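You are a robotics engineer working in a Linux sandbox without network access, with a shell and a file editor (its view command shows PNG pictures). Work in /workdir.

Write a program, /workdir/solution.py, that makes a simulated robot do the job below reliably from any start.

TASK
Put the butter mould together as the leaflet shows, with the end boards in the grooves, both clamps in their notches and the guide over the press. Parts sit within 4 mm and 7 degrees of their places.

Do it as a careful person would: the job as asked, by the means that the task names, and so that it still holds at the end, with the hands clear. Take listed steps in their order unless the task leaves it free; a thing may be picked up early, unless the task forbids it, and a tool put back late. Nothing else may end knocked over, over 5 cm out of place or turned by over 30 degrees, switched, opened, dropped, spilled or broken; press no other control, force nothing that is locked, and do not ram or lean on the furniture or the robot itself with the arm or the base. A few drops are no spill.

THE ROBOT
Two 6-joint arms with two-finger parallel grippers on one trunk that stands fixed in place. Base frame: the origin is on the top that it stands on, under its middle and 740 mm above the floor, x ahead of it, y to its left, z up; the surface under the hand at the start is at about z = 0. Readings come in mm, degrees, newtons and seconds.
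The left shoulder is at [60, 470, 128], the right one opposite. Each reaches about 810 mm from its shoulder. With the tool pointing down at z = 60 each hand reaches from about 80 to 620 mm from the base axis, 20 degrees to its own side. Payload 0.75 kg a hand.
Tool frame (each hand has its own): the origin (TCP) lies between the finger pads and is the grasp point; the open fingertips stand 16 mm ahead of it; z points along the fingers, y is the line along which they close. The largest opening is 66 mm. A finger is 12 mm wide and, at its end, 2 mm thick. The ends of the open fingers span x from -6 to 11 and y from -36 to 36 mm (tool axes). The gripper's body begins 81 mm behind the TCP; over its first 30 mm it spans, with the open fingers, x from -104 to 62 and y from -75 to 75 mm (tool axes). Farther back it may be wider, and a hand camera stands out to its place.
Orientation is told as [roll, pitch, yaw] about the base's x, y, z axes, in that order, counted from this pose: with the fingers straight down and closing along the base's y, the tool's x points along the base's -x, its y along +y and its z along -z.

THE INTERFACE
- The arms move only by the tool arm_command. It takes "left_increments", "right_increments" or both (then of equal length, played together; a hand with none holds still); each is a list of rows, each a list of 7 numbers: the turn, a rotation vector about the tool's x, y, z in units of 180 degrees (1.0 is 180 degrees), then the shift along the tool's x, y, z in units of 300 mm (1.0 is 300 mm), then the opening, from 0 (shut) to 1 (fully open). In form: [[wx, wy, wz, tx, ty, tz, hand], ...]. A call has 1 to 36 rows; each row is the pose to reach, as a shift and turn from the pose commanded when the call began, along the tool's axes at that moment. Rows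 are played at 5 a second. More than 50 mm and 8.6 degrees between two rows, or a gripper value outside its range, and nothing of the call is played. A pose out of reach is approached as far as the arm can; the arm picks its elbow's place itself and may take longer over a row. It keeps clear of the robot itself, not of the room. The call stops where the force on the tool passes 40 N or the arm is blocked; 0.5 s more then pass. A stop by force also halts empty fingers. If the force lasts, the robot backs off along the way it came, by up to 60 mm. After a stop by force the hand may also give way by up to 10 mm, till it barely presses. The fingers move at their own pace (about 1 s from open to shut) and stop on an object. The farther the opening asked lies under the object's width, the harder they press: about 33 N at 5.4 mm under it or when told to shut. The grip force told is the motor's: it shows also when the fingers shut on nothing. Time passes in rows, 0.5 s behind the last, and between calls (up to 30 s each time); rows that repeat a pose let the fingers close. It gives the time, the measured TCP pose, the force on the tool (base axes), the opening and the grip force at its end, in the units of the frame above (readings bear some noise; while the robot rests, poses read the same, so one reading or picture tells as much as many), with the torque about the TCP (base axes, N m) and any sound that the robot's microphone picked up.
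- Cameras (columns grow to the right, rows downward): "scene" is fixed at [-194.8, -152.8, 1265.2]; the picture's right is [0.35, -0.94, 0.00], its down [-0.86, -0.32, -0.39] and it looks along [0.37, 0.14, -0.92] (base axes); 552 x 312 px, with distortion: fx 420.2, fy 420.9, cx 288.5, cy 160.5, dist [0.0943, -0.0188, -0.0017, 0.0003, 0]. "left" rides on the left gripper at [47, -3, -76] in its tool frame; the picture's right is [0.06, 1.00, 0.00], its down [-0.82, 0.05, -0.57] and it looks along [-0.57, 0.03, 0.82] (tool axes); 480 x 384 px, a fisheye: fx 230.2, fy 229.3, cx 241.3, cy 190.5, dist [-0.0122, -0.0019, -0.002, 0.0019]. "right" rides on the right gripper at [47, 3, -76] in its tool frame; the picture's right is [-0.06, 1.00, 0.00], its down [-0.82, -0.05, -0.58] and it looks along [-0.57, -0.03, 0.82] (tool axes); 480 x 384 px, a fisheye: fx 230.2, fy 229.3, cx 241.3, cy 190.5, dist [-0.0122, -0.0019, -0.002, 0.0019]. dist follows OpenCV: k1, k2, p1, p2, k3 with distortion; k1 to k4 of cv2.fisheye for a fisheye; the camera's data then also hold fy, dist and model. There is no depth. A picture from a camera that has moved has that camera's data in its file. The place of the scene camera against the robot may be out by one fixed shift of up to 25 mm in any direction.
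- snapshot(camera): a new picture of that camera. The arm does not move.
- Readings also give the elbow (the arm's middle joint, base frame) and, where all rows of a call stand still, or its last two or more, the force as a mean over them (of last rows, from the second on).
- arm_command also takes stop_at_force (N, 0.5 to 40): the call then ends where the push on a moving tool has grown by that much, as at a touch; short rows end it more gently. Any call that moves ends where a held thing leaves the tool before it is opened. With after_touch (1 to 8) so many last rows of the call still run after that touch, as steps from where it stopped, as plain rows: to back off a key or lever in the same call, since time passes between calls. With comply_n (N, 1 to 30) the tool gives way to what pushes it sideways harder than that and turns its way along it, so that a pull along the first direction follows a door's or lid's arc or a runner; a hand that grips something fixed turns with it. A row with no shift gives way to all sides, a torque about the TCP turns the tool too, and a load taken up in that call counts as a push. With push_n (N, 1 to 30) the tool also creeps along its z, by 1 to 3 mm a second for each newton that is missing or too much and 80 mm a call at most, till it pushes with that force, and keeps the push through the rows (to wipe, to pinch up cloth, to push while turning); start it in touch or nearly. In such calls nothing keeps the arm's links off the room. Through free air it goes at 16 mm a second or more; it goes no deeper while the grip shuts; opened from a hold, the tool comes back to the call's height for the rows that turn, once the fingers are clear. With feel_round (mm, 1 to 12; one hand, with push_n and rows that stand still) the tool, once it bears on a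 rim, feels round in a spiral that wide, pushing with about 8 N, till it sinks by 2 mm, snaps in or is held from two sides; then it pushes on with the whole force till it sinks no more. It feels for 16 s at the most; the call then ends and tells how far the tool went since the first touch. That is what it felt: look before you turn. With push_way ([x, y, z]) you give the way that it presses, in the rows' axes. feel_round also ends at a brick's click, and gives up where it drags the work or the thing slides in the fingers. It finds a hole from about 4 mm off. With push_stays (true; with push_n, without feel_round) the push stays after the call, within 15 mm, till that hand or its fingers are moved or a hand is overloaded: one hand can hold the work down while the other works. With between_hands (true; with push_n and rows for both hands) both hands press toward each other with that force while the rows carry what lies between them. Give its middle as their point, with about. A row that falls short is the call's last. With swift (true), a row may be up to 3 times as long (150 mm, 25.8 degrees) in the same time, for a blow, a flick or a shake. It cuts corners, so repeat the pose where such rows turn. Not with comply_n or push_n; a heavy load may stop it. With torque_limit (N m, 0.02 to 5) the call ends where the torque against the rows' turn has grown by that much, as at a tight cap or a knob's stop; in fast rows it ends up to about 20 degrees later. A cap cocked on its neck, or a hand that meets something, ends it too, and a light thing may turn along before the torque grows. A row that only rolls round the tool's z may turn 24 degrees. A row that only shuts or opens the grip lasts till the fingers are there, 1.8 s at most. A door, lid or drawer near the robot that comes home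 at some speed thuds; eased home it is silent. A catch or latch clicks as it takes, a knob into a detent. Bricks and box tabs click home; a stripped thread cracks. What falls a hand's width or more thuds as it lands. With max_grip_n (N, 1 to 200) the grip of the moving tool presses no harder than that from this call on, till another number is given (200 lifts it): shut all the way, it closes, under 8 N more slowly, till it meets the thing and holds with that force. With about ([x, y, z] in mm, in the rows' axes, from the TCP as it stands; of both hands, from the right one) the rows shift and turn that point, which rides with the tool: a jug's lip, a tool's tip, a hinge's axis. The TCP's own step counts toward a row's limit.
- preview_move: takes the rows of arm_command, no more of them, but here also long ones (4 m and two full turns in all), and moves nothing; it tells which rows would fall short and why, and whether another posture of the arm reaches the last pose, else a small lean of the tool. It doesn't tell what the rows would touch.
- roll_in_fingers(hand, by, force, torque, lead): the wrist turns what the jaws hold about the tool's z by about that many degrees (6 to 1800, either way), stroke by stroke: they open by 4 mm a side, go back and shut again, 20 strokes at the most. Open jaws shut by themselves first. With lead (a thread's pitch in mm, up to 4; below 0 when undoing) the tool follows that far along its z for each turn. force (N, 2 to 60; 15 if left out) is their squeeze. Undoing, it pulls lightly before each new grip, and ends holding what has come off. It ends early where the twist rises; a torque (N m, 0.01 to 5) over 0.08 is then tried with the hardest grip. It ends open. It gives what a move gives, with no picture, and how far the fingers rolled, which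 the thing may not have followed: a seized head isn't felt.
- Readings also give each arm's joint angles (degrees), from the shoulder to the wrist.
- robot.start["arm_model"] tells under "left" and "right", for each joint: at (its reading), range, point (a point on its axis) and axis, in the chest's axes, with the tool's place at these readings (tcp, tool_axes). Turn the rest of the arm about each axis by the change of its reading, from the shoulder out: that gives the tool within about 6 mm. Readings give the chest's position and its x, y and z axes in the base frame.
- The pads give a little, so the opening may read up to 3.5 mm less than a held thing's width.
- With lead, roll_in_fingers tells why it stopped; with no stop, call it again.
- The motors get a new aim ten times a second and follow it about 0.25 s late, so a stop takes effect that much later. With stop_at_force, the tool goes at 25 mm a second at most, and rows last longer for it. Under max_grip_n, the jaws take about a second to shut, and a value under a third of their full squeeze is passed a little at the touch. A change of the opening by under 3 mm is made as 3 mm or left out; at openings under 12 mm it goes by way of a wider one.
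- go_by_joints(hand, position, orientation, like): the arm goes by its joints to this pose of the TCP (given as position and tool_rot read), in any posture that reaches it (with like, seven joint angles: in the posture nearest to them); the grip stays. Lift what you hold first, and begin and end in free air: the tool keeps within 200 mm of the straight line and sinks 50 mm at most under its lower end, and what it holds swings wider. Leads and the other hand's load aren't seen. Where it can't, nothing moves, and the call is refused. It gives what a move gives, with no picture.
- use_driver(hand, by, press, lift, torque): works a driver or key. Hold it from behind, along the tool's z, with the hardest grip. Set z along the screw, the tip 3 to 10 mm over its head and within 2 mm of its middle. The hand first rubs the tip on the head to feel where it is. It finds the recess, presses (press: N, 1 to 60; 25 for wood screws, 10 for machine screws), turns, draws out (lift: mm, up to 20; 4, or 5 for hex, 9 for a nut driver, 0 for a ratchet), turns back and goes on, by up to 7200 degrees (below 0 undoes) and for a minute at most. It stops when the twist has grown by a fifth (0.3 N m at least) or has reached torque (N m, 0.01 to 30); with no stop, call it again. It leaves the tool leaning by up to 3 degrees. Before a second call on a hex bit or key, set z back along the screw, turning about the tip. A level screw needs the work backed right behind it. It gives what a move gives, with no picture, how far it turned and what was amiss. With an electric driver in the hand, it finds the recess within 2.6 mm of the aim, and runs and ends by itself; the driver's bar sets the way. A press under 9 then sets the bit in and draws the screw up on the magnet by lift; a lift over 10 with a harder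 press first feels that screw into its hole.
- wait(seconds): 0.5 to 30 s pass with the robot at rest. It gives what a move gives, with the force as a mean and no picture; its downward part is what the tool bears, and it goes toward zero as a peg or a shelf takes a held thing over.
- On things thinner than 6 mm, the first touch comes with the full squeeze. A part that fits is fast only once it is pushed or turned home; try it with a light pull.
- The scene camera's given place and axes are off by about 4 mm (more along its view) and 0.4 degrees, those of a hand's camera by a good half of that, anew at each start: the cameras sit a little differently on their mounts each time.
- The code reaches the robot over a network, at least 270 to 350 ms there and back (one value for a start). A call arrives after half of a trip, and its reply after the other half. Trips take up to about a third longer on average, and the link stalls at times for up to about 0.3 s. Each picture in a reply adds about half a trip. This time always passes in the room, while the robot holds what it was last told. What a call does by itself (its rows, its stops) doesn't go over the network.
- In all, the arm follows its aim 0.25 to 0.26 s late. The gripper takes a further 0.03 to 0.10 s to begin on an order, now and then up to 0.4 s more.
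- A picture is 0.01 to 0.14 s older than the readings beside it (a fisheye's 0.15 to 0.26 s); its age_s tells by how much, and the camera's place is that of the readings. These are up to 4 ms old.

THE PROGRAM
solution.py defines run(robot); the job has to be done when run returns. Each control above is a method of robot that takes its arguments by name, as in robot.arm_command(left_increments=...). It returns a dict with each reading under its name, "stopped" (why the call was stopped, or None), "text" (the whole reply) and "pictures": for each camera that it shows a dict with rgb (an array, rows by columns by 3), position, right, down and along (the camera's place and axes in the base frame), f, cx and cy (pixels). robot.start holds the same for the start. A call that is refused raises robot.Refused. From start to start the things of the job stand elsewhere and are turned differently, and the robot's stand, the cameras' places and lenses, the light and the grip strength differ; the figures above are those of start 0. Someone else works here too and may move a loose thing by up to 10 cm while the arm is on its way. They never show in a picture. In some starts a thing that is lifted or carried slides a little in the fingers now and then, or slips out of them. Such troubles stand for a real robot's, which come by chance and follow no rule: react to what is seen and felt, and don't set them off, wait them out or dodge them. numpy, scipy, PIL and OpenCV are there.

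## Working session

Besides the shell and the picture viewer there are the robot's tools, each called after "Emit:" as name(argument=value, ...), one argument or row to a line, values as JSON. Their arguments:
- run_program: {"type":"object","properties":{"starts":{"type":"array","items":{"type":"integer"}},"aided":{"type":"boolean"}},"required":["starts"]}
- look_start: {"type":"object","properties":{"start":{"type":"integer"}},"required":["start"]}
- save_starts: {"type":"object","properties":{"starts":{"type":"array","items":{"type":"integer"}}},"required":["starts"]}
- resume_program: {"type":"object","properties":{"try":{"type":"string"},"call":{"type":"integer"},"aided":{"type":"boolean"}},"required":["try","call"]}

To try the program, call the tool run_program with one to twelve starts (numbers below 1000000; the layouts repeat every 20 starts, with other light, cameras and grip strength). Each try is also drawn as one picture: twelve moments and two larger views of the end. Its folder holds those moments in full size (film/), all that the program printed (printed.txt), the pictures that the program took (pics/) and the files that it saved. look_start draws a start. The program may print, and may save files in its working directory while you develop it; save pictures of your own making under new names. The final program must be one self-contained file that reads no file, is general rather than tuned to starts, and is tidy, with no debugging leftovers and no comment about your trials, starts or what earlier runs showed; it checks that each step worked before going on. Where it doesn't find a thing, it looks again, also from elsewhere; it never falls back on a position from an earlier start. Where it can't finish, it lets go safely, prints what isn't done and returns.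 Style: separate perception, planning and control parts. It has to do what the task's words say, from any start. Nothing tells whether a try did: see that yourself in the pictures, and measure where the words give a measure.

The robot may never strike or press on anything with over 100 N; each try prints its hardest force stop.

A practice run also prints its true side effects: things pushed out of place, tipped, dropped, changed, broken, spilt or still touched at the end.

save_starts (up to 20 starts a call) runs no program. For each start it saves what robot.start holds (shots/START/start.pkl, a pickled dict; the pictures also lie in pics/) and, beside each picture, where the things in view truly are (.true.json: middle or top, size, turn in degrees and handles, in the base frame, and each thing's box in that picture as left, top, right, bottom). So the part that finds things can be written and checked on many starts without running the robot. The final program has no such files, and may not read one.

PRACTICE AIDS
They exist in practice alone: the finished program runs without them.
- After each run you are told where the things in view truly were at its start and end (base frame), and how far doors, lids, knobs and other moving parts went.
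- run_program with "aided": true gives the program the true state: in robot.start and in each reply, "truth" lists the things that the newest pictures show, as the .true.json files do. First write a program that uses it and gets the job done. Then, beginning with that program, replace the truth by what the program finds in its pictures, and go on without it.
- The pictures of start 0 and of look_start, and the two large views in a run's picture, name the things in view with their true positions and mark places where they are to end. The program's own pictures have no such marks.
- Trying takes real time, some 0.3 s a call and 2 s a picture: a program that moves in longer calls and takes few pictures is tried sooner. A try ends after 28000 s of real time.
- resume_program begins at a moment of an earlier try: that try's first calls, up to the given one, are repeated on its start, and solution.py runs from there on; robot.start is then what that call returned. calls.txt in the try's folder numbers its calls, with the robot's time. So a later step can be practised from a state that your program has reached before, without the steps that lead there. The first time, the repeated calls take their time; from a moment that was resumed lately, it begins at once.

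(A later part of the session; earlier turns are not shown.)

```bash
cd /workdir/src; cat p0_head.py p1_geom.py p2_parts.py
```

```text
"""Assemble the butter mould: sides, end boards, clamps, press and guide, in the leaflet's order.

The program has four parts: geometry (frames, the arms, the shapes of the things), perception
(fitting those shapes to pictures), control (moving the soft arms exactly) and planning (the job).
Lengths are in mm, angles in degrees unless a name says otherwise, poses are 4 x 4 matrices.
"""
import itertools
import math
from dataclasses import dataclass

import cv2
import numpy as np
from scipy.linalg import block_diag
from scipy.spatial import ConvexHull
from scipy.spatial.transform import Rotation


# ======================================================================================
# Geometry: frames
# ======================================================================================

def turn(axis, degrees):
    """Pose that turns about 'x', 'y' or 'z'."""
    first, second = {"x": (1, 2), "y": (2, 0), "z": (0, 1)}[axis]
    result = np.eye(4)
    result[first, first] = result[second, second] = math.cos(math.radians(degrees))
    result[second, first] = math.sin(math.radians(degrees))
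    result[first, second] = -result[second, first]
    return result


def shift(x=0.0, y=0.0, z=0.0):
    return pose((x, y, z))


def pose(position=(0.0, 0.0, 0.0), rotation=None):
    result = np.eye(4)
    result[:3, 3] = position
    if rotation is not None:
        result[:3, :3] = rotation
    return result


def inverse(frame):
    return pose(-frame[:3, :3].T @ frame[:3, 3], frame[:3, :3].T)


def apply(frame, points):
    return np.asarray(points, float) @ frame[:3, :3].T + frame[:3, 3]


def unit(vectors):
    return vectors / (np.linalg.norm(vectors, axis=-1, keepdims=True) + 1e-12)


def wrap(degrees, period=360.0):
    return (degrees + period / 2) % period - period / 2


def heading(frame):
    """Direction of the frame's x axis seen from above."""
    return float(np.degrees(np.arctan2(frame[1, 0], frame[0, 0])))


def lean(frame):
    """Angle between the frame's z axis and the vertical."""
    return float(np.degrees(np.arccos(np.clip(frame[2, 2], -1.0, 1.0))))


def motion(twist):
    """Pose that shifts by twist[:3] and turns by the rotation vector twist[3:] (radians)."""
    return pose(twist[:3], cv2.Rodrigues(np.array(twist[3:], float))[0])


def nudged(frame, twist, pivot=None):
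    """The frame shifted by twist[:3] and turned by twist[3:] (radians) about a pivot."""
    pivot = frame[:3, 3] if pivot is None else pivot
    rotation = motion(twist)[:3, :3]
    return pose(pivot + twist[:3] + rotation @ (frame[:3, 3] - pivot), rotation @ frame[:3, :3])


def twist_between(start, end):
    """The twist that nudges start into end."""
    rotation = Rotation.from_matrix(end[:3, :3] @ start[:3, :3].T).as_rotvec()
    return np.concatenate([end[:3, 3] - start[:3, 3], rotation])


def between(start, end, count):
    """Evenly spaced poses after start, up to end."""
    twist = twist_between(start, end)
    return [nudged(start, twist * k / count) for k in range(1, count + 1)]


def distance(start, end):
    """(mm, degrees) between two poses."""
    twist = twist_between(start, end)
    return float(np.linalg.norm(twist[:3])), float(np.degrees(np.linalg.norm(twist[3:])))


def spread(mm, degrees, frame=np.eye(4)):
    """Covariance of a twist from its standard deviations (one value, or three along a frame's axes)."""
    root = np.kron(np.eye(2), frame[:3, :3]) * np.concatenate([np.broadcast_to(mm, 3), np.radians(np.broadcast_to(degrees, 3))])
    return root @ root.T


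# ======================================================================================
# Geometry: shapes made of convex pieces
# ======================================================================================

COLOURS = {"wood": (225, 180, 122), "pale": (225, 208, 160), "dark": (80, 45, 20),
           "groove": (95, 45, 16), "slot": (125, 88, 45), "print": (160, 104, 42),
           "rack": (170, 125, 70), "felt": (52, 84, 66), "table": (196, 182, 168),
           "finger": (25, 25, 30), "unknown": (196, 182, 168)}
MATERIALS = list(COLOURS)


def box(x, y, z, material):
    return np.array([(a, b, c) for a in x for b in y for c in z], float), material


def prism(outline, axis, span, material):
    """A convex outline drawn out along an axis (0, 1 or 2)."""
    return np.array([np.insert(np.array(p, float), axis, s) for p in outline for s in span]), material


def round_piece(rings, material, facets=20):
    """A convex turned piece from (radius, height) pairs."""
    angles = np.arange(facets) * 2 * np.pi / facets
    return np.array([(r * np.cos(a), r * np.sin(a), z) for r, z in rings for a in angles]), material


def mirrored(pieces, axis):
    flip = np.where(np.arange(3) == axis, -1.0, 1.0)
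    return pieces + [(corners * flip, material) for corners, material in pieces]


def placed(pieces, frame):
    return [(apply(frame, corners), material) for corners, material in pieces]


class Shape:
    """A union of convex pieces, with points along every edge that may show in a picture."""

    def __init__(self, pieces, spacing=2.0):
        planes, edges = [], []
        for corners, _ in pieces:
            hull = ConvexHull(corners)
            planes.append(hull.equations[np.unique(hull.equations.round(4) + 0.0, axis=0, return_index=True)[1]])
            edges += self._edges(hull)
        counts = [len(p) for p in planes]
        self.planes = np.vstack(planes)
        self.first_plane = np.concatenate([[0], np.cumsum(counts)[:-1]])
        self.piece_of_plane = np.repeat(np.arange(len(pieces)), counts)
        self.material = np.array([MATERIALS.index(m) for _, m in pieces])
        self.corners = np.vstack([c for c, _ in pieces])
        self.low, self.high = self.corners.min(0), self.corners.max(0)
        self.middle = (self.low + self.high) / 2
        self._sample(edges, spacing)
        self.skin = self._skin(pieces)

    @staticmethod
    def _skin(pieces, spacing=8.0):
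        """Points all over the pieces' faces, about one in each cube of that size, and their corners."""
        points = []
        for corners, _ in pieces:
            for triangle in corners[ConvexHull(corners).simplices]:
                count = int(np.ptp(triangle, axis=0).max() / spacing * 1.5) + 1
                shares = [(i, j, count - i - j) for i in range(count + 1) for j in range(count + 1 - i)]
                points.append(np.array(shares) / count @ triangle)
        points = np.vstack(points)
        corners = np.vstack([c for c, _ in pieces])
        return np.vstack([points[np.unique(np.round(points / spacing), axis=0, return_index=True)[1]],
                          corners[ConvexHull(corners).vertices]])

    @staticmethod
    def _edges(hull):
        found = []
        for facet, neighbours in enumerate(hull.neighbors):
            for k, other in enumerate(neighbours):
                normals = hull.equations[[facet, other], :3]
                if other > facet and normals[0] @ normals[1] < 0.9999:
                    found.append((hull.points[np.delete(hull.simplices[facet], k)], normals))
        return found

    def _sample(self, edges, spacing):
        points, tangents, normals, numbers = [], [], [], []
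        for number, ((start, end), pair) in enumerate(edges):
            count = int(round(np.linalg.norm(end - start) / spacing))
            for fraction in (np.arange(count) + 0.5) / max(count, 1):
                points.append(start + fraction * (end - start))
                tangents.append(unit(end - start))
                normals.append(pair)
                numbers.append(number)
        points, tangents, normals = np.array(points), np.array(tangents), np.array(normals)
        across = np.cross(tangents, normals[:, 0])
        angles = (np.arange(12) + 0.5) * np.pi / 6
        ring = np.array([self._material_at(points + 0.4 * (np.cos(a) * normals[:, 0] + np.sin(a) * across))
                         for a in angles]).T
        solid = (ring >= 0).sum(1)
        mixed = ring.max(1) != np.where(ring >= 0, ring, 99).min(1)
        curved = np.einsum("ij,ij->i", normals[:, 0], normals[:, 1]) > 0.85
        keep = np.flatnonzero((solid < 12) & ((solid != 6) | mixed | curved))
        keep = keep[np.random.default_rng(0).permutation(len(keep))]
        self.points, self.tangents, self.normals = points[keep], tangents[keep], normals[keep]
        self.curved, self.edge, self.spacing = curved[keep], np.array(numbers)[keep], spacing

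    def _material_at(self, points):
        inside = np.maximum.reduceat(points @ self.planes[:, :3].T + self.planes[:, 3], self.first_plane, axis=1) < 0
        last = inside.shape[1] - 1 - inside[:, ::-1].argmax(1)
        return np.where(inside.any(1), self.material[last], -1)

    def gap(self, points, enough=30.0):
        """The least distance of the points (own frame) from the shape, below zero inside it."""
        points = points[((points > self.low - enough) & (points < self.high + enough)).all(1)]
        if not len(points):
            return enough
        outside = self.planes[:, :3] @ points.T + self.planes[:, 3:]
        return min(float(np.maximum.reduceat(outside, self.first_plane).min()), enough)

    def cast(self, origin, rays):
        """For rays from a point (own frame): distance to the first hit, its normal and material."""
        depth = np.full(len(rays), np.inf)
        normal, material = np.zeros((len(rays), 3)), np.zeros(len(rays), int)
        bounds = (np.array([self.low, self.high])[:, None] - origin) / np.where(rays == 0, 1e-12, rays)
        near = np.flatnonzero(np.maximum(bounds.min(0).max(1), 0) <= bounds.max(0).min(1))
        if len(near):
            slope = (self.planes[:, :3] @ rays[near].T).astype(np.float32)
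            slope[slope == 0] = 1e-12
            reach = -(self.planes[:, :3] @ origin + self.planes[:, 3]).astype(np.float32)[:, None] / slope
            entries = np.where(slope < 0, reach, -np.inf)
            enter = np.maximum.reduceat(entries, self.first_plane)
            leave = np.minimum.reduceat(np.where(slope > 0, reach, np.inf), self.first_plane)
            enter[(enter > leave) | (enter < 0)] = np.inf
            piece = enter.argmin(0)
            plane = np.where(self.piece_of_plane[:, None] == piece, entries, -np.inf).argmax(0)
            depth[near], normal[near], material[near] = enter.min(0), self.planes[plane, :3], self.material[piece]
        return depth, normal, material

# ======================================================================================
# Geometry: the mould's parts (origin under the middle, x along the length) and the mat
# ======================================================================================

MAT_HALF, MAT_TOP = np.array([155.0, 270.0]), 11.0
BASE_TOP, SLOT_FLOOR, SLOT_Y = 24.0, 15.0, 42.0
SIDE_TOP, NOTCH_FLOOR, GROOVE_X, NOTCH_X = 74.0, 66.0, 60.0, 77.0
CLAMP_LEG, GUIDE_LEG = 20.0, 12.0
FOOT = 1.5                                         # bevelled lower edges show this much higher

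SIDE_RACKS = [shift(-55, 165, MAT_TOP) @ turn("z", 180), shift(-55, 240, MAT_TOP)]
END_RACKS = [shift(-100, -170, MAT_TOP), shift(-100, -235, MAT_TOP)]


def mat_pieces():
    x, y = MAT_HALF
    pieces = [box((-x, x), (-y, y), (0, MAT_TOP - 1), "rack"),
              box((0.5 - x, x - 0.5), (0.5 - y, y - 0.5), (MAT_TOP - 1, MAT_TOP), "felt")]
    for rack in SIDE_RACKS:
        pieces += placed(mirrored([box((-50, 50), (7.5, 15.5), (0, 12), "rack")], 1), rack)
    for rack in END_RACKS:
        pieces += placed(mirrored([box((-25, 25), (5.5, 13.5), (0, 12), "rack")], 1), rack)
    return pieces


def base_pieces():
    end, inner, outer, lip = 90.6, SLOT_Y - 7.5, SLOT_Y + 7.5, BASE_TOP - 1.5
    length, deep, paint = (-end, end), (SLOT_FLOOR, lip), (BASE_TOP - 1, BASE_TOP + 0.02)
    pieces = [box((-108, 108), (-68, 68), (FOOT, SLOT_FLOOR), "wood"),
              prism([(side * y, z) for side in (-1, 1) for y, z in ((inner, SLOT_FLOOR), (inner, lip), (inner - 1.5, BASE_TOP))], 0, length, "wood")]
    pieces += mirrored([box((end, 108), (-68, 68), (SLOT_FLOOR, BASE_TOP), "wood")], 0)
    rim = prism([(outer, SLOT_FLOOR), (outer, lip), (outer + 1.5, BASE_TOP), (68, BASE_TOP), (68, SLOT_FLOOR)], 0, length, "wood")
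    shadow = [box(length, (inner, outer), (SLOT_FLOOR - 1, SLOT_FLOOR + 0.02), "slot"),
              box(length, (inner - 1, inner + 0.02), deep, "slot"), box(length, (outer - 0.02, outer + 1), deep, "slot")]
    shadow += mirrored([box((end - 0.02, end + 1), (inner, outer), (SLOT_FLOOR, BASE_TOP - 0.02), "slot")], 0)
    pieces += mirrored([rim, *shadow, box((-45, 45), (26, 27.3), paint, "print")], 1)
    pieces += mirrored([box((46, 47.3), (-25, 25), paint, "print")], 0)
    petal = [prism([(4, 0), (13, 3.4), (21.5, 0), (13, -3.4)], 2, paint, "print")]
    for angle in range(0, 360, 45):
        pieces += placed(petal, turn("z", angle))
    return pieces


def side_pieces():
    """The grooves are in the face toward +y."""
    thick, high = (-7, 7), (FOOT, SIDE_TOP)
    groove, notch = (GROOVE_X - 5.5, GROOVE_X + 5.5), (NOTCH_X - 7.5, NOTCH_X + 7.5)
    half = [box(groove, (-7, 2.5), high, "wood"), box(groove, (2, 2.52), (FOOT + 0.02, SIDE_TOP - 0.02), "groove"),
            box((groove[1], notch[0]), thick, high, "wood"), box(notch, thick, (FOOT, NOTCH_FLOOR), "wood"),
            box((notch[1], 90), thick, high, "wood")]
    return [box((-groove[0], groove[0]), thick, high, "wood")] + mirrored(half, 0)


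def end_pieces():
    return [box((-39, 39), (-5, 5), (FOOT, 65), "pale")]


def clamp_pieces():
    leg = prism([(49.5, CLAMP_LEG), (63, CLAMP_LEG), (63, 0), (52.5, 0), (49.5, 5)], 1, (-7, 7), "dark")
    return [box((-63, 63), (-7, 7), (CLAMP_LEG, 38), "dark")] + mirrored([leg], 0)


def press_pieces():
    return [box((-54, 54), (-34, 34), (FOOT, 12), "wood"), round_piece([(14, 12), (9.5, 22)], "wood"),
            round_piece([(9.5, 22), (9.5, 68)], "wood"),
            round_piece([(9.5, 66), (14, 72), (14, 94), (9, 99), (3, 100)], "wood")]


def guide_pieces():
    high, c, s = (GUIDE_LEG, 28), math.cos(math.radians(15)), math.sin(math.radians(15))
    sector = [prism([(15.5, 0), (24, 0), (24 * c, 24 * s), (15.5 * c, 15.5 * s)], 2, high, "pale")]
    ring = [piece for angle in range(0, 360, 15) for piece in placed(sector, turn("z", angle))]
    leg = prism([(50, GUIDE_LEG), (62, GUIDE_LEG), (62, 0), (53, 0), (50, 4)], 1, (-11, 11), "pale")
    return ring + mirrored([box((20, 62), (-11, 11), high, "pale"), leg], 0)


SHAPES = {"mat": Shape(mat_pieces(), 4.0), "base": Shape(base_pieces()), "side": Shape(side_pieces()),
          "end": Shape(end_pieces()), "clamp": Shape(clamp_pieces()), "press": Shape(press_pieces()),
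          "guide": Shape(guide_pieces())}
RACKS = Shape(mat_pieces()[2:], 50.0)
NAMES = ["mat", "base", "side 1", "side 2", "end 1", "end 2", "clamp 1", "clamp 2", "press", "guide"]


def kind_of(name):
    return name.split()[0]


# ======================================================================================
# Geometry: the arms (six joints, from the shoulder to the wrist) and their grippers
# ======================================================================================

SIDES = {"left": -1.0, "right": 1.0}
DOWN = turn("y", 180)                              # the tool's pose at zero roll, pitch and yaw
ELBOW_OFFSET, UPPER_ARM, FOREARM, HAND = 59.5, 300.0, 300.0, 199.8
FULL_OPENING, FINGERTIP = 66.0, 16.0
LENS = np.array([47.0, 0.0, -76.0])                # about where a hand's camera is in the tool's frame


def shoulder(side):
    return np.array([60.0, -470.0 * SIDES[side], 128.0])


def tool_pose(side, joints):
    sign, q = SIDES[side], joints
    return (pose(shoulder(side)) @ turn("z", sign * q[0]) @ turn("y", q[1]) @ shift(ELBOW_OFFSET, 0, UPPER_ARM)
            @ turn("y", q[2]) @ shift(z=FOREARM) @ turn("z", sign * q[3]) @ turn("y", q[4])
            @ turn("z", sign * q[5]) @ shift(z=HAND))


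def joint_angles(side, tool):
    """The joints for a tool pose, elbow up; out of reach they give the stretched arm."""
    sign, upper = SIDES[side], math.hypot(ELBOW_OFFSET, UPPER_ARM)
    wrist = tool[:3, 3] - HAND * tool[:3, 2] - shoulder(side)
    swing = math.degrees(math.atan2(wrist[1], wrist[0]))
    bend = math.acos(max(-1.0, min(1.0, (wrist @ wrist - upper ** 2 - FOREARM ** 2) / (2 * upper * FOREARM))))
    offset = math.atan2(ELBOW_OFFSET, UPPER_ARM)
    raised = (math.atan2(math.hypot(wrist[0], wrist[1]), wrist[2]) - offset
              - math.atan2(FOREARM * math.sin(bend), upper + FOREARM * math.cos(bend)))
    rest = (turn("z", swing) @ turn("y", math.degrees(raised + bend + offset)))[:3, :3].T @ tool[:3, :3]
    return np.degrees([sign * math.radians(swing), raised, bend + offset, sign * math.atan2(rest[1, 2], rest[0, 2]),
                       math.acos(max(-1.0, min(1.0, rest[2, 2]))), sign * math.atan2(rest[2, 1], -rest[2, 0])])


def slack(joints):
    """How far the joints are from the limits that the program keeps to; below zero beyond them."""
    low, high = np.array([-40, -80, 20, -130, 12, -170]), np.array([110, 68, 150, 130, 123, 170])
    return float(min((joints - low).min(), (high - joints).min()))


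FINGER_PIECES = [(np.array([(x, y, FINGERTIP) for x in (-1, 8.5) for y in (-0.4, 1.6)]
                           + [(x, y, -46) for x in (-22.8, 22.5) for y in (5.5, 22.5)]), "finger"),
                 box((-27, 28), (5.5, 24), (-81, -46), "finger")]
SHAPES["fingers"] = Shape(mirrored(placed(FINGER_PIECES[:1], shift(y=FULL_OPENING / 2)), 1), 1.0)
FINGER = Shape(FINGER_PIECES, 20.0)
PALM = Shape([box((-64, 64), (-77, 77), (-150, -81), "dark"), box((-120, -64), (-30, 30), (-150, -81), "dark")], 50.0)


def finger_points(opening, points=FINGER.skin):
    """Points of both fingers in the tool's frame."""
    one = points + (0, opening / 2, 0)
    return one, one * (1, -1, 1)
```

```bash
cd /workdir/src; cat p3_fit.py p4_belief.py
```

```text
# ======================================================================================
# Perception: cameras and the fit of shapes to the edges in a picture
# ======================================================================================

GAMMA = 2.2
WORK_AREA = np.array([(70.0, -470.0), (600.0, 470.0)])
UNKNOWN = MATERIALS.index("unknown")


def tones(rgb):
    """Log brightness and two log colour ratios: their steps don't depend on the light."""
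    log = np.log(np.maximum(np.asarray(rgb, np.float32), 0) + 8.0)
    return np.stack([log @ np.float32([0.35, 0.5, 0.15]), log[..., 0] - log[..., 1], log[..., 1] - log[..., 2]], -1)


PALETTE = tones(list(COLOURS.values()))


class Camera:
    """A picture with its lens and the pose that it is believed to have been taken from."""

    def __init__(self, name, picture):
        self.name = name
        self.light = cv2.GaussianBlur((np.asarray(picture["rgb"], np.float32) / 255) ** GAMMA, (0, 0), 0.6)
        self.rgb = 255 * self.light ** (1 / GAMMA)
        self.focal = np.array([picture["f"], picture.get("fy", picture["f"])], float)
        self.centre = np.array([picture["cx"], picture["cy"]], float)
        self.lens = np.array(picture.get("dist", np.zeros(5)), float)
        self.fisheye = picture.get("model") == "fisheye"
        axes = np.array([picture["right"], picture["down"], picture["along"]], float).T
        self.told = pose(picture["position"], Rotation.from_matrix(axes).as_matrix())
        self.frame = self.told.copy()
        self.field = np.zeros(self.rgb.shape[:2], np.uint8)
        self.field[2:-2, 2:-2] = 1
        if self.fisheye:
            rows, columns = np.indices(self.field.shape)
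            self.field[(np.hypot(columns - self.centre[0], rows - self.centre[1]) > 1.05 * self.focal[0])
                       | (rows > self.centre[1] + 0.6 * self.focal[1])] = 0
        self.usable = self.field.copy()            # the part of the field that no finger covers
        self.jaws = (np.eye(4), 0.0)               # the camera's pose in the tool's frame, and the opening

    def hide(self, points, margin):
        """Leave out what a convex thing covers, and some pixels round it."""
        hull = cv2.convexHull(np.rint(self.project(points)).astype(np.int32))
        cv2.fillConvexPoly(self.usable, hull, 0)
        cv2.polylines(self.usable, [hull], True, 0, 2 * margin)

    def between_fingers(self, points):
        """Which of the points lie between the fingers' faces, where the camera always sees them."""
        lens, opening = self.jaws
        return np.abs(apply(lens @ inverse(self.frame), points)[:, 1]) < opening / 2 + 1.6

    def rays(self, pixels):
        """Directions in the room that pixels look along."""
        angles = np.linspace(0.0, 1.45 if self.fisheye else 0.9, 60)
        fan = apply(self.frame, 100 * np.stack([np.sin(angles), 0 * angles, np.cos(angles)], 1))
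        offsets = (pixels - self.centre) / self.focal
        angle = np.interp(np.linalg.norm(offsets, axis=1), (self.project(fan)[:, 0] - self.centre[0]) / self.focal[0], angles)
        return np.hstack([unit(offsets) * np.sin(angle)[:, None], np.cos(angle)[:, None]]) @ self.frame[:3, :3].T

    def project(self, points):
        local = apply(inverse(self.frame), points)
        k = self.lens
        if self.fisheye:
            radius = np.hypot(local[..., 0], local[..., 1]) + 1e-9
            angle = np.minimum(np.arctan2(radius, local[..., 2]), 1.6)
            bent = angle * np.polyval([k[3], k[2], k[1], k[0], 1.0], angle ** 2)
            return self.centre + self.focal * local[..., :2] * (bent / radius)[..., None]
        x, y = np.moveaxis(np.clip(local[..., :2] / np.maximum(local[..., 2:], 1.0), -1.5, 1.5), -1, 0)
        square = x * x + y * y
        gain = np.polyval([k[4], k[1], k[0], 1.0], square)
        return self.centre + self.focal * np.stack([x * gain + 2 * k[2] * x * y + k[3] * (square + 2 * x * x),
                                                    y * gain + k[2] * (square + 2 * y * y) + 2 * k[3] * x * y], -1)

    def sample(self, pixels, image=None):
        """The amount of light (or an image's values) at pixels (rows by columns by 2)."""
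        return cv2.remap(self.light if image is None else image, pixels.astype(np.float32), None,
                         cv2.INTER_LINEAR if image is None else cv2.INTER_NEAREST)


class Body:
    """One of the things, somewhere in the room."""

    def __init__(self, name, frame):
        self.name, self.kind, self.frame = name, kind_of(name), frame
        self.shape = SHAPES[self.kind]

    @property
    def middle(self):
        return apply(self.frame, self.shape.middle)


def cast(bodies, origin, rays):
    """Distance, normal and material of what each ray meets first; the table lies behind it all."""
    depth = np.where(rays[:, 2] < -1e-6, -(origin[2] + 1.0) / np.minimum(rays[:, 2], -1e-6), 1e5)
    spots = (origin + depth[:, None] * rays)[:, :2]
    known = ((spots > WORK_AREA[0]) & (spots < WORK_AREA[1])).all(1)
    normals, material = np.tile((0.0, 0.0, 1.0), (len(rays), 1)), np.where(known, MATERIALS.index("table"), UNKNOWN)
    for body in bodies:
        rotation = body.frame[:3, :3]
        hit, normal, stuff = body.shape.cast(apply(inverse(body.frame), origin), rays @ rotation)
        nearer = hit < depth
        depth[nearer], normals[nearer], material[nearer] = hit[nearer], normal[nearer] @ rotation.T, stuff[nearer]
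    return depth, normals, material


class Outline:
    """The edge points of one body that should show in a picture, and the edges found beside them."""

    STEP = 0.5                                     # pixels between the samples across an edge
    READING = 25.0                                 # pixels of an edge that are worth one reading
    LEAST_WORTH = 1 / 12                           # neighbouring edge points share their errors
    CLUTTER = 0.25                                 # how well a point matches by chance
    CHANCE = np.array([0.30, 0.09, 0.13])          # how far a tone step may differ from the model's
    SHADOW = np.array([1.0, -0.15, -0.3])          # wood gets richer in colour as it gets darker

    def __init__(self, camera, body, scene, limit=420, held=False):
        self.body, self.field = body, camera.field if held else camera.usable
        index = self._visible(camera, scene, limit, held)
        self._expect(camera, scene, index)
        self.count = len(self.points)

    def _visible(self, camera, scene, limit, held):
        """The numbers of the shape's edge points that the camera sees."""
        shape, frame, eye = self.body.shape, self.body.frame, camera.frame[:3, 3]
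        facing = np.einsum("ijk,ik->ij", shape.normals, apply(inverse(frame), eye) - shape.points) > 0
        index = np.flatnonzero(facing.any(1) & ~(shape.curved & facing.all(1)))
        points = apply(frame, shape.points[index])
        pixels = camera.project(points)[None]
        keep = camera.sample(pixels, camera.usable)[0] > 0
        if held:
            keep |= camera.between_fingers(points) & (camera.sample(pixels, camera.field)[0] > 0)
        index, points = index[keep][:3 * limit], points[keep][:3 * limit]
        return index[cast(scene, eye, unit(points - eye))[0] > np.linalg.norm(points - eye, axis=1) - 0.6][:limit]

    def _expect(self, camera, scene, index):
        """Keep the points at which the tone should change; note by how much, and how surely."""
        shape, frame, eye = self.body.shape, self.body.frame, camera.frame[:3, 3]
        points, tangents = apply(frame, shape.points[index]), shape.tangents[index] @ frame[:3, :3].T
        ranges = np.linalg.norm(points - eye, axis=1)
        sideways = np.cross(unit(points - eye), tangents)
        pixel = unit(sideways) * (ranges / camera.focal[0])[:, None]
        rays = unit(points + np.array([-1.8, -0.1, 0.1, 1.8])[:, None, None] * pixel - eye)
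        depth, normals, material = (each.reshape(4, len(points), *each.shape[1:]) for each in cast(scene, eye, rays.reshape(-1, 3)))
        spots = depth[..., None] * rays
        own, whole = (self._step(spots[pair], normals[pair], material[pair]) for pair in ([1, 2], [0, 3]))
        size, pixels = np.linalg.norm(whole / self.CHANCE, axis=1), camera.project(points)
        beside_finger = camera.sample(pixels[None], camera.usable)[0] == 0 if len(points) else np.zeros(0, bool)
        vague = (material[1:3] == UNKNOWN).any(0) | (beside_finger & (np.abs(depth[1] - depth[2]) > 5))
        keep = vague | ((size > 0.5) & (np.einsum("ij,ij->i", own, whole / self.CHANCE ** 2) > 0.5 * size ** 2))
        keep &= np.linalg.norm(sideways, axis=1) > 0.25
        span = spots[3] - spots[0]
        hollow = (np.einsum("ij,ij->i", span, normals[0]) > 0.05) & (np.einsum("ij,ij->i", span, normals[3]) < -0.05)
        hollow &= np.linalg.norm(span, axis=1) < 12 * np.linalg.norm(pixel, axis=1) + 2
        self.info = dict(index=index[keep], size=size[keep], hollow=hollow[keep], material=material[[0, 3]][:, keep], normals=normals[[0, 3]][:, keep], spots=spots[[0, 3]][:, keep] + eye, ranges=ranges[keep], own=(np.abs(depth[1:3] - ranges).min(0))[keep])
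        self.points, self.pixels, self.step, self.vague = points[keep], pixels[keep], whole[keep], vague[keep]
        self.stray = np.where(vague, 0.2, np.where(hollow, 0.5, np.clip(0.3 / np.maximum(size, 0.1), 0.04, 0.5)))[keep]
        along = (camera.project(self.points + 0.1 * tangents[keep]) - self.pixels) / 0.1
        edge, pitch = shape.edge[index[keep]], np.linalg.norm(along, axis=1) * shape.spacing / self.READING
        self.worth = np.maximum(np.minimum(pitch, np.sqrt(pitch / np.bincount(edge)[edge])), self.LEAST_WORTH)
        self.along = unit(along)
        self.across = self.along[:, ::-1] * [1.0, -1.0]
        side = camera.project(self.points + pixel[keep]) - self.pixels
        self.across *= np.sign(np.einsum("ij,ij->i", self.across, side))[:, None]
        moved = camera.project(self.points + 0.1 * np.eye(3)[:, None]) - self.pixels
        self.gain = np.einsum("kij,ij->ik", moved, self.across) / 0.1

    def _step(self, spots, normals, material):
        """The step in tone between two surfaces: steep ones and those that lie deeper are darker."""
        light = np.log(0.74 + 0.26 * normals[..., 2]) - 0.22 * np.minimum((spots[..., 2].max(0) - spots[..., 2]) / 15, 1.0)
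        tone = PALETTE[material] + light[..., None] * self.SHADOW
        return tone[1] - tone[0]

    def search(self, camera, reach):
        """Offsets and weights of the best edges across each point."""
        pad = 4
        half = int(reach / self.STEP) + pad
        offsets = np.arange(-half, half + 1) * self.STEP
        line = self.pixels[:, None] + offsets[None, :, None] * self.across[:, None]
        profile = np.mean([camera.sample(line + k * self.along[:, None]) for k in (-1.2, 0.0, 1.2)], axis=0)
        slope = np.linalg.norm(profile[:, 2:] - profile[:, :-2], axis=2)
        before, here, after = slope[:, pad - 2:-pad], slope[:, pad - 1:-pad + 1], slope[:, pad:-pad + 2]
        tone = tones(255 * profile ** (1 / GAMMA))
        seen = tone[:, 2 * pad:] - tone[:, :-2 * pad]
        model = self.step[:, None]
        scale = np.clip((seen * model / self.CHANCE ** 2).sum(2) / (((model / self.CHANCE) ** 2).sum(2) + 1e-9), 0.45, 1.5)
        misfit = (((seen - scale[..., None] * model) / self.CHANCE) ** 2).sum(2)
        size = ((seen / self.CHANCE) ** 2).sum(2)
        weight = np.where(self.vague[:, None], 0.6 * size / (size + 1.0),
                          np.exp(-0.5 * misfit / (1.0 + 0.08 * size)) * size / (size + 0.35))
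        weight *= here / (here + 0.03 * profile[:, pad:-pad].mean(2) + 0.002)
        weight *= (here >= before) & (here > after) & (camera.sample(line[:, pad:-pad], self.field) > 0)
        exact = offsets[pad:-pad] + self.STEP * 0.5 * (after - before) / np.maximum(2 * here - before - after, 1e-6)
        best = np.argsort(-weight, axis=1)[:, :max(3, int(reach / 3))]
        self.weights = np.take_along_axis(weight, best, 1)
        self.offsets = np.where(self.weights > 0, np.take_along_axis(exact, best, 1), 0.0)

    def jacobian(self, pivot):
        """Pixels across each edge for a twist of the body about a pivot."""
        return np.hstack([self.gain, np.cross(self.points - pivot, self.gain)])

    def match(self, width=1.0):
        """How well each point lies on an edge of the right kind, from 0 to 1."""
        near = self.weights * np.exp(-0.5 * (self.offsets / width) ** 2)
        return np.minimum(near.max(1) / 0.3, 1.0)


class Fit:
    """Moves a camera and some bodies, within their joint covariance, till their edges fit the picture.

    The state is the camera's twist about a pivot, then each body's twist about its middle. Held bodies
    ride with the camera. Afterwards quality tells for each body what share of its edge points was
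    found, and shown how many of them there are.
    """

    def __init__(self, camera, pivot, bodies, prior, scene, held=()):
        self.camera, self.pivot, self.bodies, self.scene, self.held = camera, pivot, bodies, scene, held
        self.information, self.covariance, self.state = np.linalg.inv(prior), prior, np.zeros(len(prior))
        self.starts = [camera.frame] + [body.frame for body in bodies]
        self.grips = [inverse(camera.frame) @ body.frame for body in held]
        self.random = np.random.default_rng(1)
        if self._linearise():
            swing = np.sqrt(np.einsum("ij,jk,ik->i", self.jacobian, prior, self.jacobian))
            self._run(float(np.clip(3.0 * np.percentile(swing, 85), 3.0, 60.0)))
        else:
            self._seek(3.0)
        self.shown = {o.body.name: o.count for o in self.outlines}
        self.trust = {o.body.name: -np.log(o.stray) @ o.worth for o in self.outlines}
        self.found = {o.body.name: -np.log(o.stray) @ (o.worth * o.match()) if o.count else 0.0 for o in self.outlines}
        self.merit = self._score(np.zeros(len(prior)), 0.8) if len(self.jacobian) else 0.0

    def quality(self, *names):
        """The share of these bodies' edge points that were found, the plain ones counting more."""
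        return sum(self.found[name] for name in names) / (sum(self.trust[name] for name in names) + 1e-6)

    def _run(self, reach):
        reaches = [reach / 2.3 ** k for k in range(4) if reach / 2.3 ** k > 4.0] + [3.0, 3.0]
        for reach in reaches:
            self._seek(reach)
            step = self._search(reach) if reach > 4 else np.zeros(len(self.state))
            self._set(self.state + self._refine(step, (1.5, 1.0, 0.7) if reach > 4 else (1.0, 0.7, 0.5, 0.5)))
            if not self._linearise():
                break
        self._seek(3.0)

    def _set(self, state):
        self.state = state
        self.camera.frame = nudged(self.starts[0], state[:6], self.pivot)
        carried = self.camera.frame @ inverse(self.starts[0])
        for body, grip in zip(self.held, self.grips):
            body.frame = self.camera.frame @ grip
        for k, body in enumerate(self.bodies, 1):
            body.frame = nudged(self.starts[k], state[6 * k:6 * k + 6], apply(self.starts[k], body.shape.middle))
            if body in self.held:
                body.frame = carried @ body.frame

    def _linearise(self):
        self.outlines = [Outline(self.camera, body, self.scene, held=body in self.held) for body in self.bodies]
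        blocks = []
        for k, outline in enumerate(self.outlines, 1):
            block = np.zeros((outline.count, len(self.state)))
            if outline.count:
                block[:, 6 * k:6 * k + 6] = outline.jacobian(outline.body.middle)
                if outline.body not in self.held:
                    block[:, :6] = -outline.jacobian(self.pivot + self.state[:3])
            blocks.append(block)
        self.jacobian = np.vstack(blocks)
        return len(self.jacobian) >= 12

    def _seek(self, reach):
        seen = [outline for outline in self.outlines if outline.count]
        for outline in seen:
            outline.search(self.camera, reach)
        if seen:
            self.offsets, self.stray = np.vstack([o.offsets for o in seen]), np.concatenate([o.stray for o in seen])
            self.worth = np.concatenate([o.worth for o in seen])
            self.weights = np.vstack([o.weights for o in seen]) * (1 - self.stray[:, None]) / Outline.CLUTTER

    def _near(self, step, width):
        misses = self.offsets - (self.jacobian @ step)[:, None]
        return misses, self.weights * np.exp(-0.5 * (misses / width) ** 2)

    def _score(self, step, width):
        state = self.state + step
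        return self.worth @ np.log(self._near(step, width)[1].max(1) + self.stray) - 0.5 * state @ self.information @ state

    def _refine(self, step, widths):
        for width in widths:
            misses, near = self._near(step, width)
            share = near * (self.worth / (near.sum(1) + self.stray) / (0.45 * width) ** 2)[:, None]
            normal = (self.jacobian.T * share.sum(1)) @ self.jacobian + self.information
            pull = self.jacobian.T @ (share * misses).sum(1) - self.information @ (self.state + step)
            step = step + np.linalg.solve(normal, pull)
        self.covariance = np.linalg.inv(normal)
        return step

    def _search(self, reach, draws=500, tries=6):
        """The best of many random steps, each drawn onto the nearest edges."""
        rows = self.random.permutation(len(self.jacobian))[:400]
        width = max(1.5, reach / 8)
        grid = np.arange(-int(reach) - 3, int(reach) + 4)
        near = self.weights[rows, :, None] * np.exp(-0.5 * ((self.offsets[rows, :, None] - grid) / width) ** 2)
        table = np.log1p(near.max(1) / self.stray[rows, None]) * self.worth[rows, None]
        table[:, [0, -1]] = 0.0
        limited = np.linalg.inv(self.information + self.jacobian.T @ self.jacobian / len(self.jacobian) * 4 / reach ** 2)
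        root = np.linalg.cholesky(limited)
        steps = np.zeros((1, len(self.state)))
        for size in (1.0, 0.5, 0.25):
            parents = steps[np.arange(draws) % len(steps)]
            steps = np.vstack([steps, parents + size * self.random.standard_normal(parents.shape) @ root.T])
            columns = np.clip(np.rint(steps @ self.jacobian[rows].T).astype(int) - grid[0], 0, len(grid) - 1)
            steps = steps[np.argsort(-table[np.arange(len(rows)), columns].sum(1))[:25]]
        starts = [np.zeros(len(self.state))] + list(steps[::4][:tries])
        ends = [self._refine(step, (1.5 * width, width, width, 1.5, 1.0)) for step in starts]
        return max(ends, key=lambda step: self._score(step, 1.0))



# ======================================================================================
# Perception: what is believed about the things and about the errors of the arms and cameras
# ======================================================================================

class FixedMount:
    """The scene camera: its true pose is the told one, nudged by an unknown twist."""

    def __init__(self):
        self.doubt, self.errors = spread(11.0, 0.4), np.zeros(6)

    def camera(self, told, errors):
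        return nudged(told, errors)

    def pivot(self, told):
        return told[:3, 3] + self.errors[:3]


class HandMount:
    """An arm with its camera: how their true poses follow from the joint readings.

    The errors are the joints' offsets and three twists: of the shoulder, of the hand on the wrist,
    and a small remainder at the tool, which holds only near the posture where it was seen.
    """

    SHOULDER, WRIST, REMAINDER = slice(6, 12), slice(12, 18), slice(18, 24)
    REMAINDER_DOUBT = spread(0.6, 0.15)

    def __init__(self, side, told_lens, lens):
        self.side, self.errors = side, np.zeros(24)
        self.told_lens, self.lens = told_lens, lens    # the camera's pose in the tool's frame
        self.doubt = block_diag(np.diag(np.radians([1.3, 1.0, 1.0, 2.8, 2.2, 3.8]) ** 2),
                                spread(3.0, 0.35), spread(1.2, 0.25), self.REMAINDER_DOUBT)

    def _ends(self, errors):
        return (nudged(np.eye(4), errors[self.SHOULDER], shoulder(self.side)),
                motion(errors[self.WRIST] + errors[self.REMAINDER]))

    def tool(self, joints, errors=None):
        errors = self.errors if errors is None else errors
        first, last = self._ends(errors)
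        return first @ tool_pose(self.side, joints + np.degrees(errors[:6])) @ last

    def joints(self, tool):
        """The readings at which the tool truly has this pose."""
        first, last = self._ends(self.errors)
        return joint_angles(self.side, inverse(first) @ tool @ inverse(last)) - np.degrees(self.errors[:6])

    def joints_of(self, told):
        return joint_angles(self.side, told @ inverse(self.told_lens))

    def camera(self, told, errors):
        return self.tool(self.joints_of(told), errors) @ self.lens

    def pivot(self, told):
        return self.tool(self.joints_of(told))[:3, 3]


class Belief:
    """Places of the things and errors of the mounts, under one covariance (a Kalman filter)."""

    def __init__(self, mounts):
        self.mounts, self.bodies = mounts, {}
        self.held = {}                             # for a hand: (name, pose in its camera's frame)
        blocks = {**{name: mount.doubt for name, mount in mounts.items()}, **{name: np.eye(6) for name in NAMES}}
        self.doubt = block_diag(*blocks.values())
        ends = np.cumsum([len(block) for block in blocks.values()])
        self.rows = {name: np.arange(end - len(block), end) for (name, block), end in zip(blocks.items(), ends)}

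    def __getitem__(self, name):
        return self.bodies[name]

    def others(self, *names):
        return [body for name, body in self.bodies.items() if name not in names]

    def save(self):
        return ({name: body.frame for name, body in self.bodies.items()},
                {name: mount.errors for name, mount in self.mounts.items()}, dict(self.held), self.doubt.copy())

    def restore(self, saved):
        frames, errors, held, doubt = saved
        self.held = dict(held)
        self.bodies, self.doubt = {name: Body(name, frame) for name, frame in frames.items()}, doubt.copy()
        for name, mount in self.mounts.items():
            mount.errors = errors[name]

    def put(self, name, frame, doubt):
        """Begin anew with a thing's place."""
        rows = self.rows[name]
        self.bodies[name] = Body(name, frame)
        self.doubt[rows], self.doubt[:, rows] = 0.0, 0.0
        self.doubt[np.ix_(rows, rows)] = doubt

    def _lever(self, name, carrier):
        """The twist of a thing for a twist of another one that carries it."""
        link = np.eye(6)
        link[:3, 3:] = np.cross(np.eye(3), self[name].middle - self[carrier].middle).T
        return link

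    def attach(self, name, frame, carrier, doubt):
        """Begin anew with the place of a thing that sits in another one."""
        self.put(name, frame, np.zeros((6, 6)))
        link = np.eye(len(self.doubt))
        link[np.ix_(self.rows[name], self.rows[carrier])] = self._lever(name, carrier)
        self.doubt = link @ self.doubt @ link.T
        self.loosen([name], doubt)

    def loosen(self, names, doubt):
        """Allow that these things have moved together, by a twist about the first one's middle."""
        link = np.zeros((len(self.doubt), 6))
        for name in names:
            link[self.rows[name]] = self._lever(name, names[0])
        self.doubt += link @ doubt @ link.T

    def fade(self, side, kept):
        """Keep only a share of what is known about an arm's local remainder."""
        mount, scale = self.mounts[side], np.ones(len(self.doubt))
        rows = self.rows[side][mount.REMAINDER]
        scale[rows] = kept
        mount.errors = mount.errors * scale[self.rows[side]]
        self.doubt *= np.outer(scale, scale)
        self.doubt[np.ix_(rows, rows)] += (1 - kept ** 2) * mount.REMAINDER_DOUBT

    def unsettle(self, side, doubt):
        """Allow that an arm is farther from its believed pose than was thought."""
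        rows = self.rows[side][self.mounts[side].REMAINDER]
        self.doubt[np.ix_(rows, rows)] += doubt

    def aim(self, camera):
        """Give the camera, and what its hand holds, the believed pose."""
        mount = self.mounts[camera.name]
        camera.frame = mount.camera(camera.told, mount.errors)
        if camera.name in self.held:
            name, grip = self.held[camera.name]
            rows, axes = self.rows[name], np.kron(np.eye(2), (camera.frame @ grip @ inverse(self[name].frame))[:3, :3])
            self.doubt[rows] = axes @ self.doubt[rows]
            self.doubt[:, rows] = self.doubt[:, rows] @ axes.T
            self[name].frame = camera.frame @ grip

    def observe(self, camera, names):
        """Take in what a picture's edges tell about these things and the camera. Returns the fit."""
        mount, bodies = self.mounts[camera.name], [self[name] for name in names]
        self.aim(camera)
        start, pivot = camera.frame, mount.pivot(camera.told)
        link = np.zeros((6 + 6 * len(names), len(self.doubt)))
        for row, step in zip(self.rows[camera.name], 1e-4 * np.eye(len(mount.errors))):
            change = mount.camera(camera.told, mount.errors + step) @ inverse(start)
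            link[:6, row] = 1e4 * np.concatenate([apply(change, pivot) - pivot, twist_between(np.eye(4), change)[3:]])
        for k, name in enumerate(names, 1):
            link[6 * k:6 * k + 6, self.rows[name]] = np.eye(6)
        prior = link @ self.doubt @ link.T + block_diag(*[spread(0.02, 0.005)] * (1 + len(names)))
        held = [self[self.held[camera.name][0]]] if camera.name in self.held else []
        fit = Fit(camera, pivot, bodies, prior, self.others(), held)
        for body in held:
            self.held[camera.name] = (body.name, inverse(camera.frame) @ body.frame)
        gain = self.doubt @ link.T @ np.linalg.inv(prior)
        self.doubt -= gain @ (prior - fit.covariance) @ gain.T
        self.doubt = (self.doubt + self.doubt.T) / 2
        change = gain @ fit.state
        for body in self.others(*names):
            body.frame = nudged(body.frame, change[self.rows[body.name]], body.middle)
        for name, each in self.mounts.items():
            each.errors = each.errors + change[self.rows[name]]
        self._absorb(mount, camera, link[:6, self.rows[camera.name]], pivot)
        return fit

    @staticmethod
    def _absorb(mount, camera, link, pivot):
        """Large changes aren't quite linear: adjust the errors till they give the fitted camera pose."""
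        for _ in range(2):
            rest = camera.frame @ inverse(mount.camera(camera.told, mount.errors))
            twist = np.concatenate([apply(rest, pivot) - pivot, twist_between(np.eye(4), rest)[3:]])
            mount.errors = mount.errors + mount.doubt @ link.T @ np.linalg.solve(link @ mount.doubt @ link.T, twist)
```

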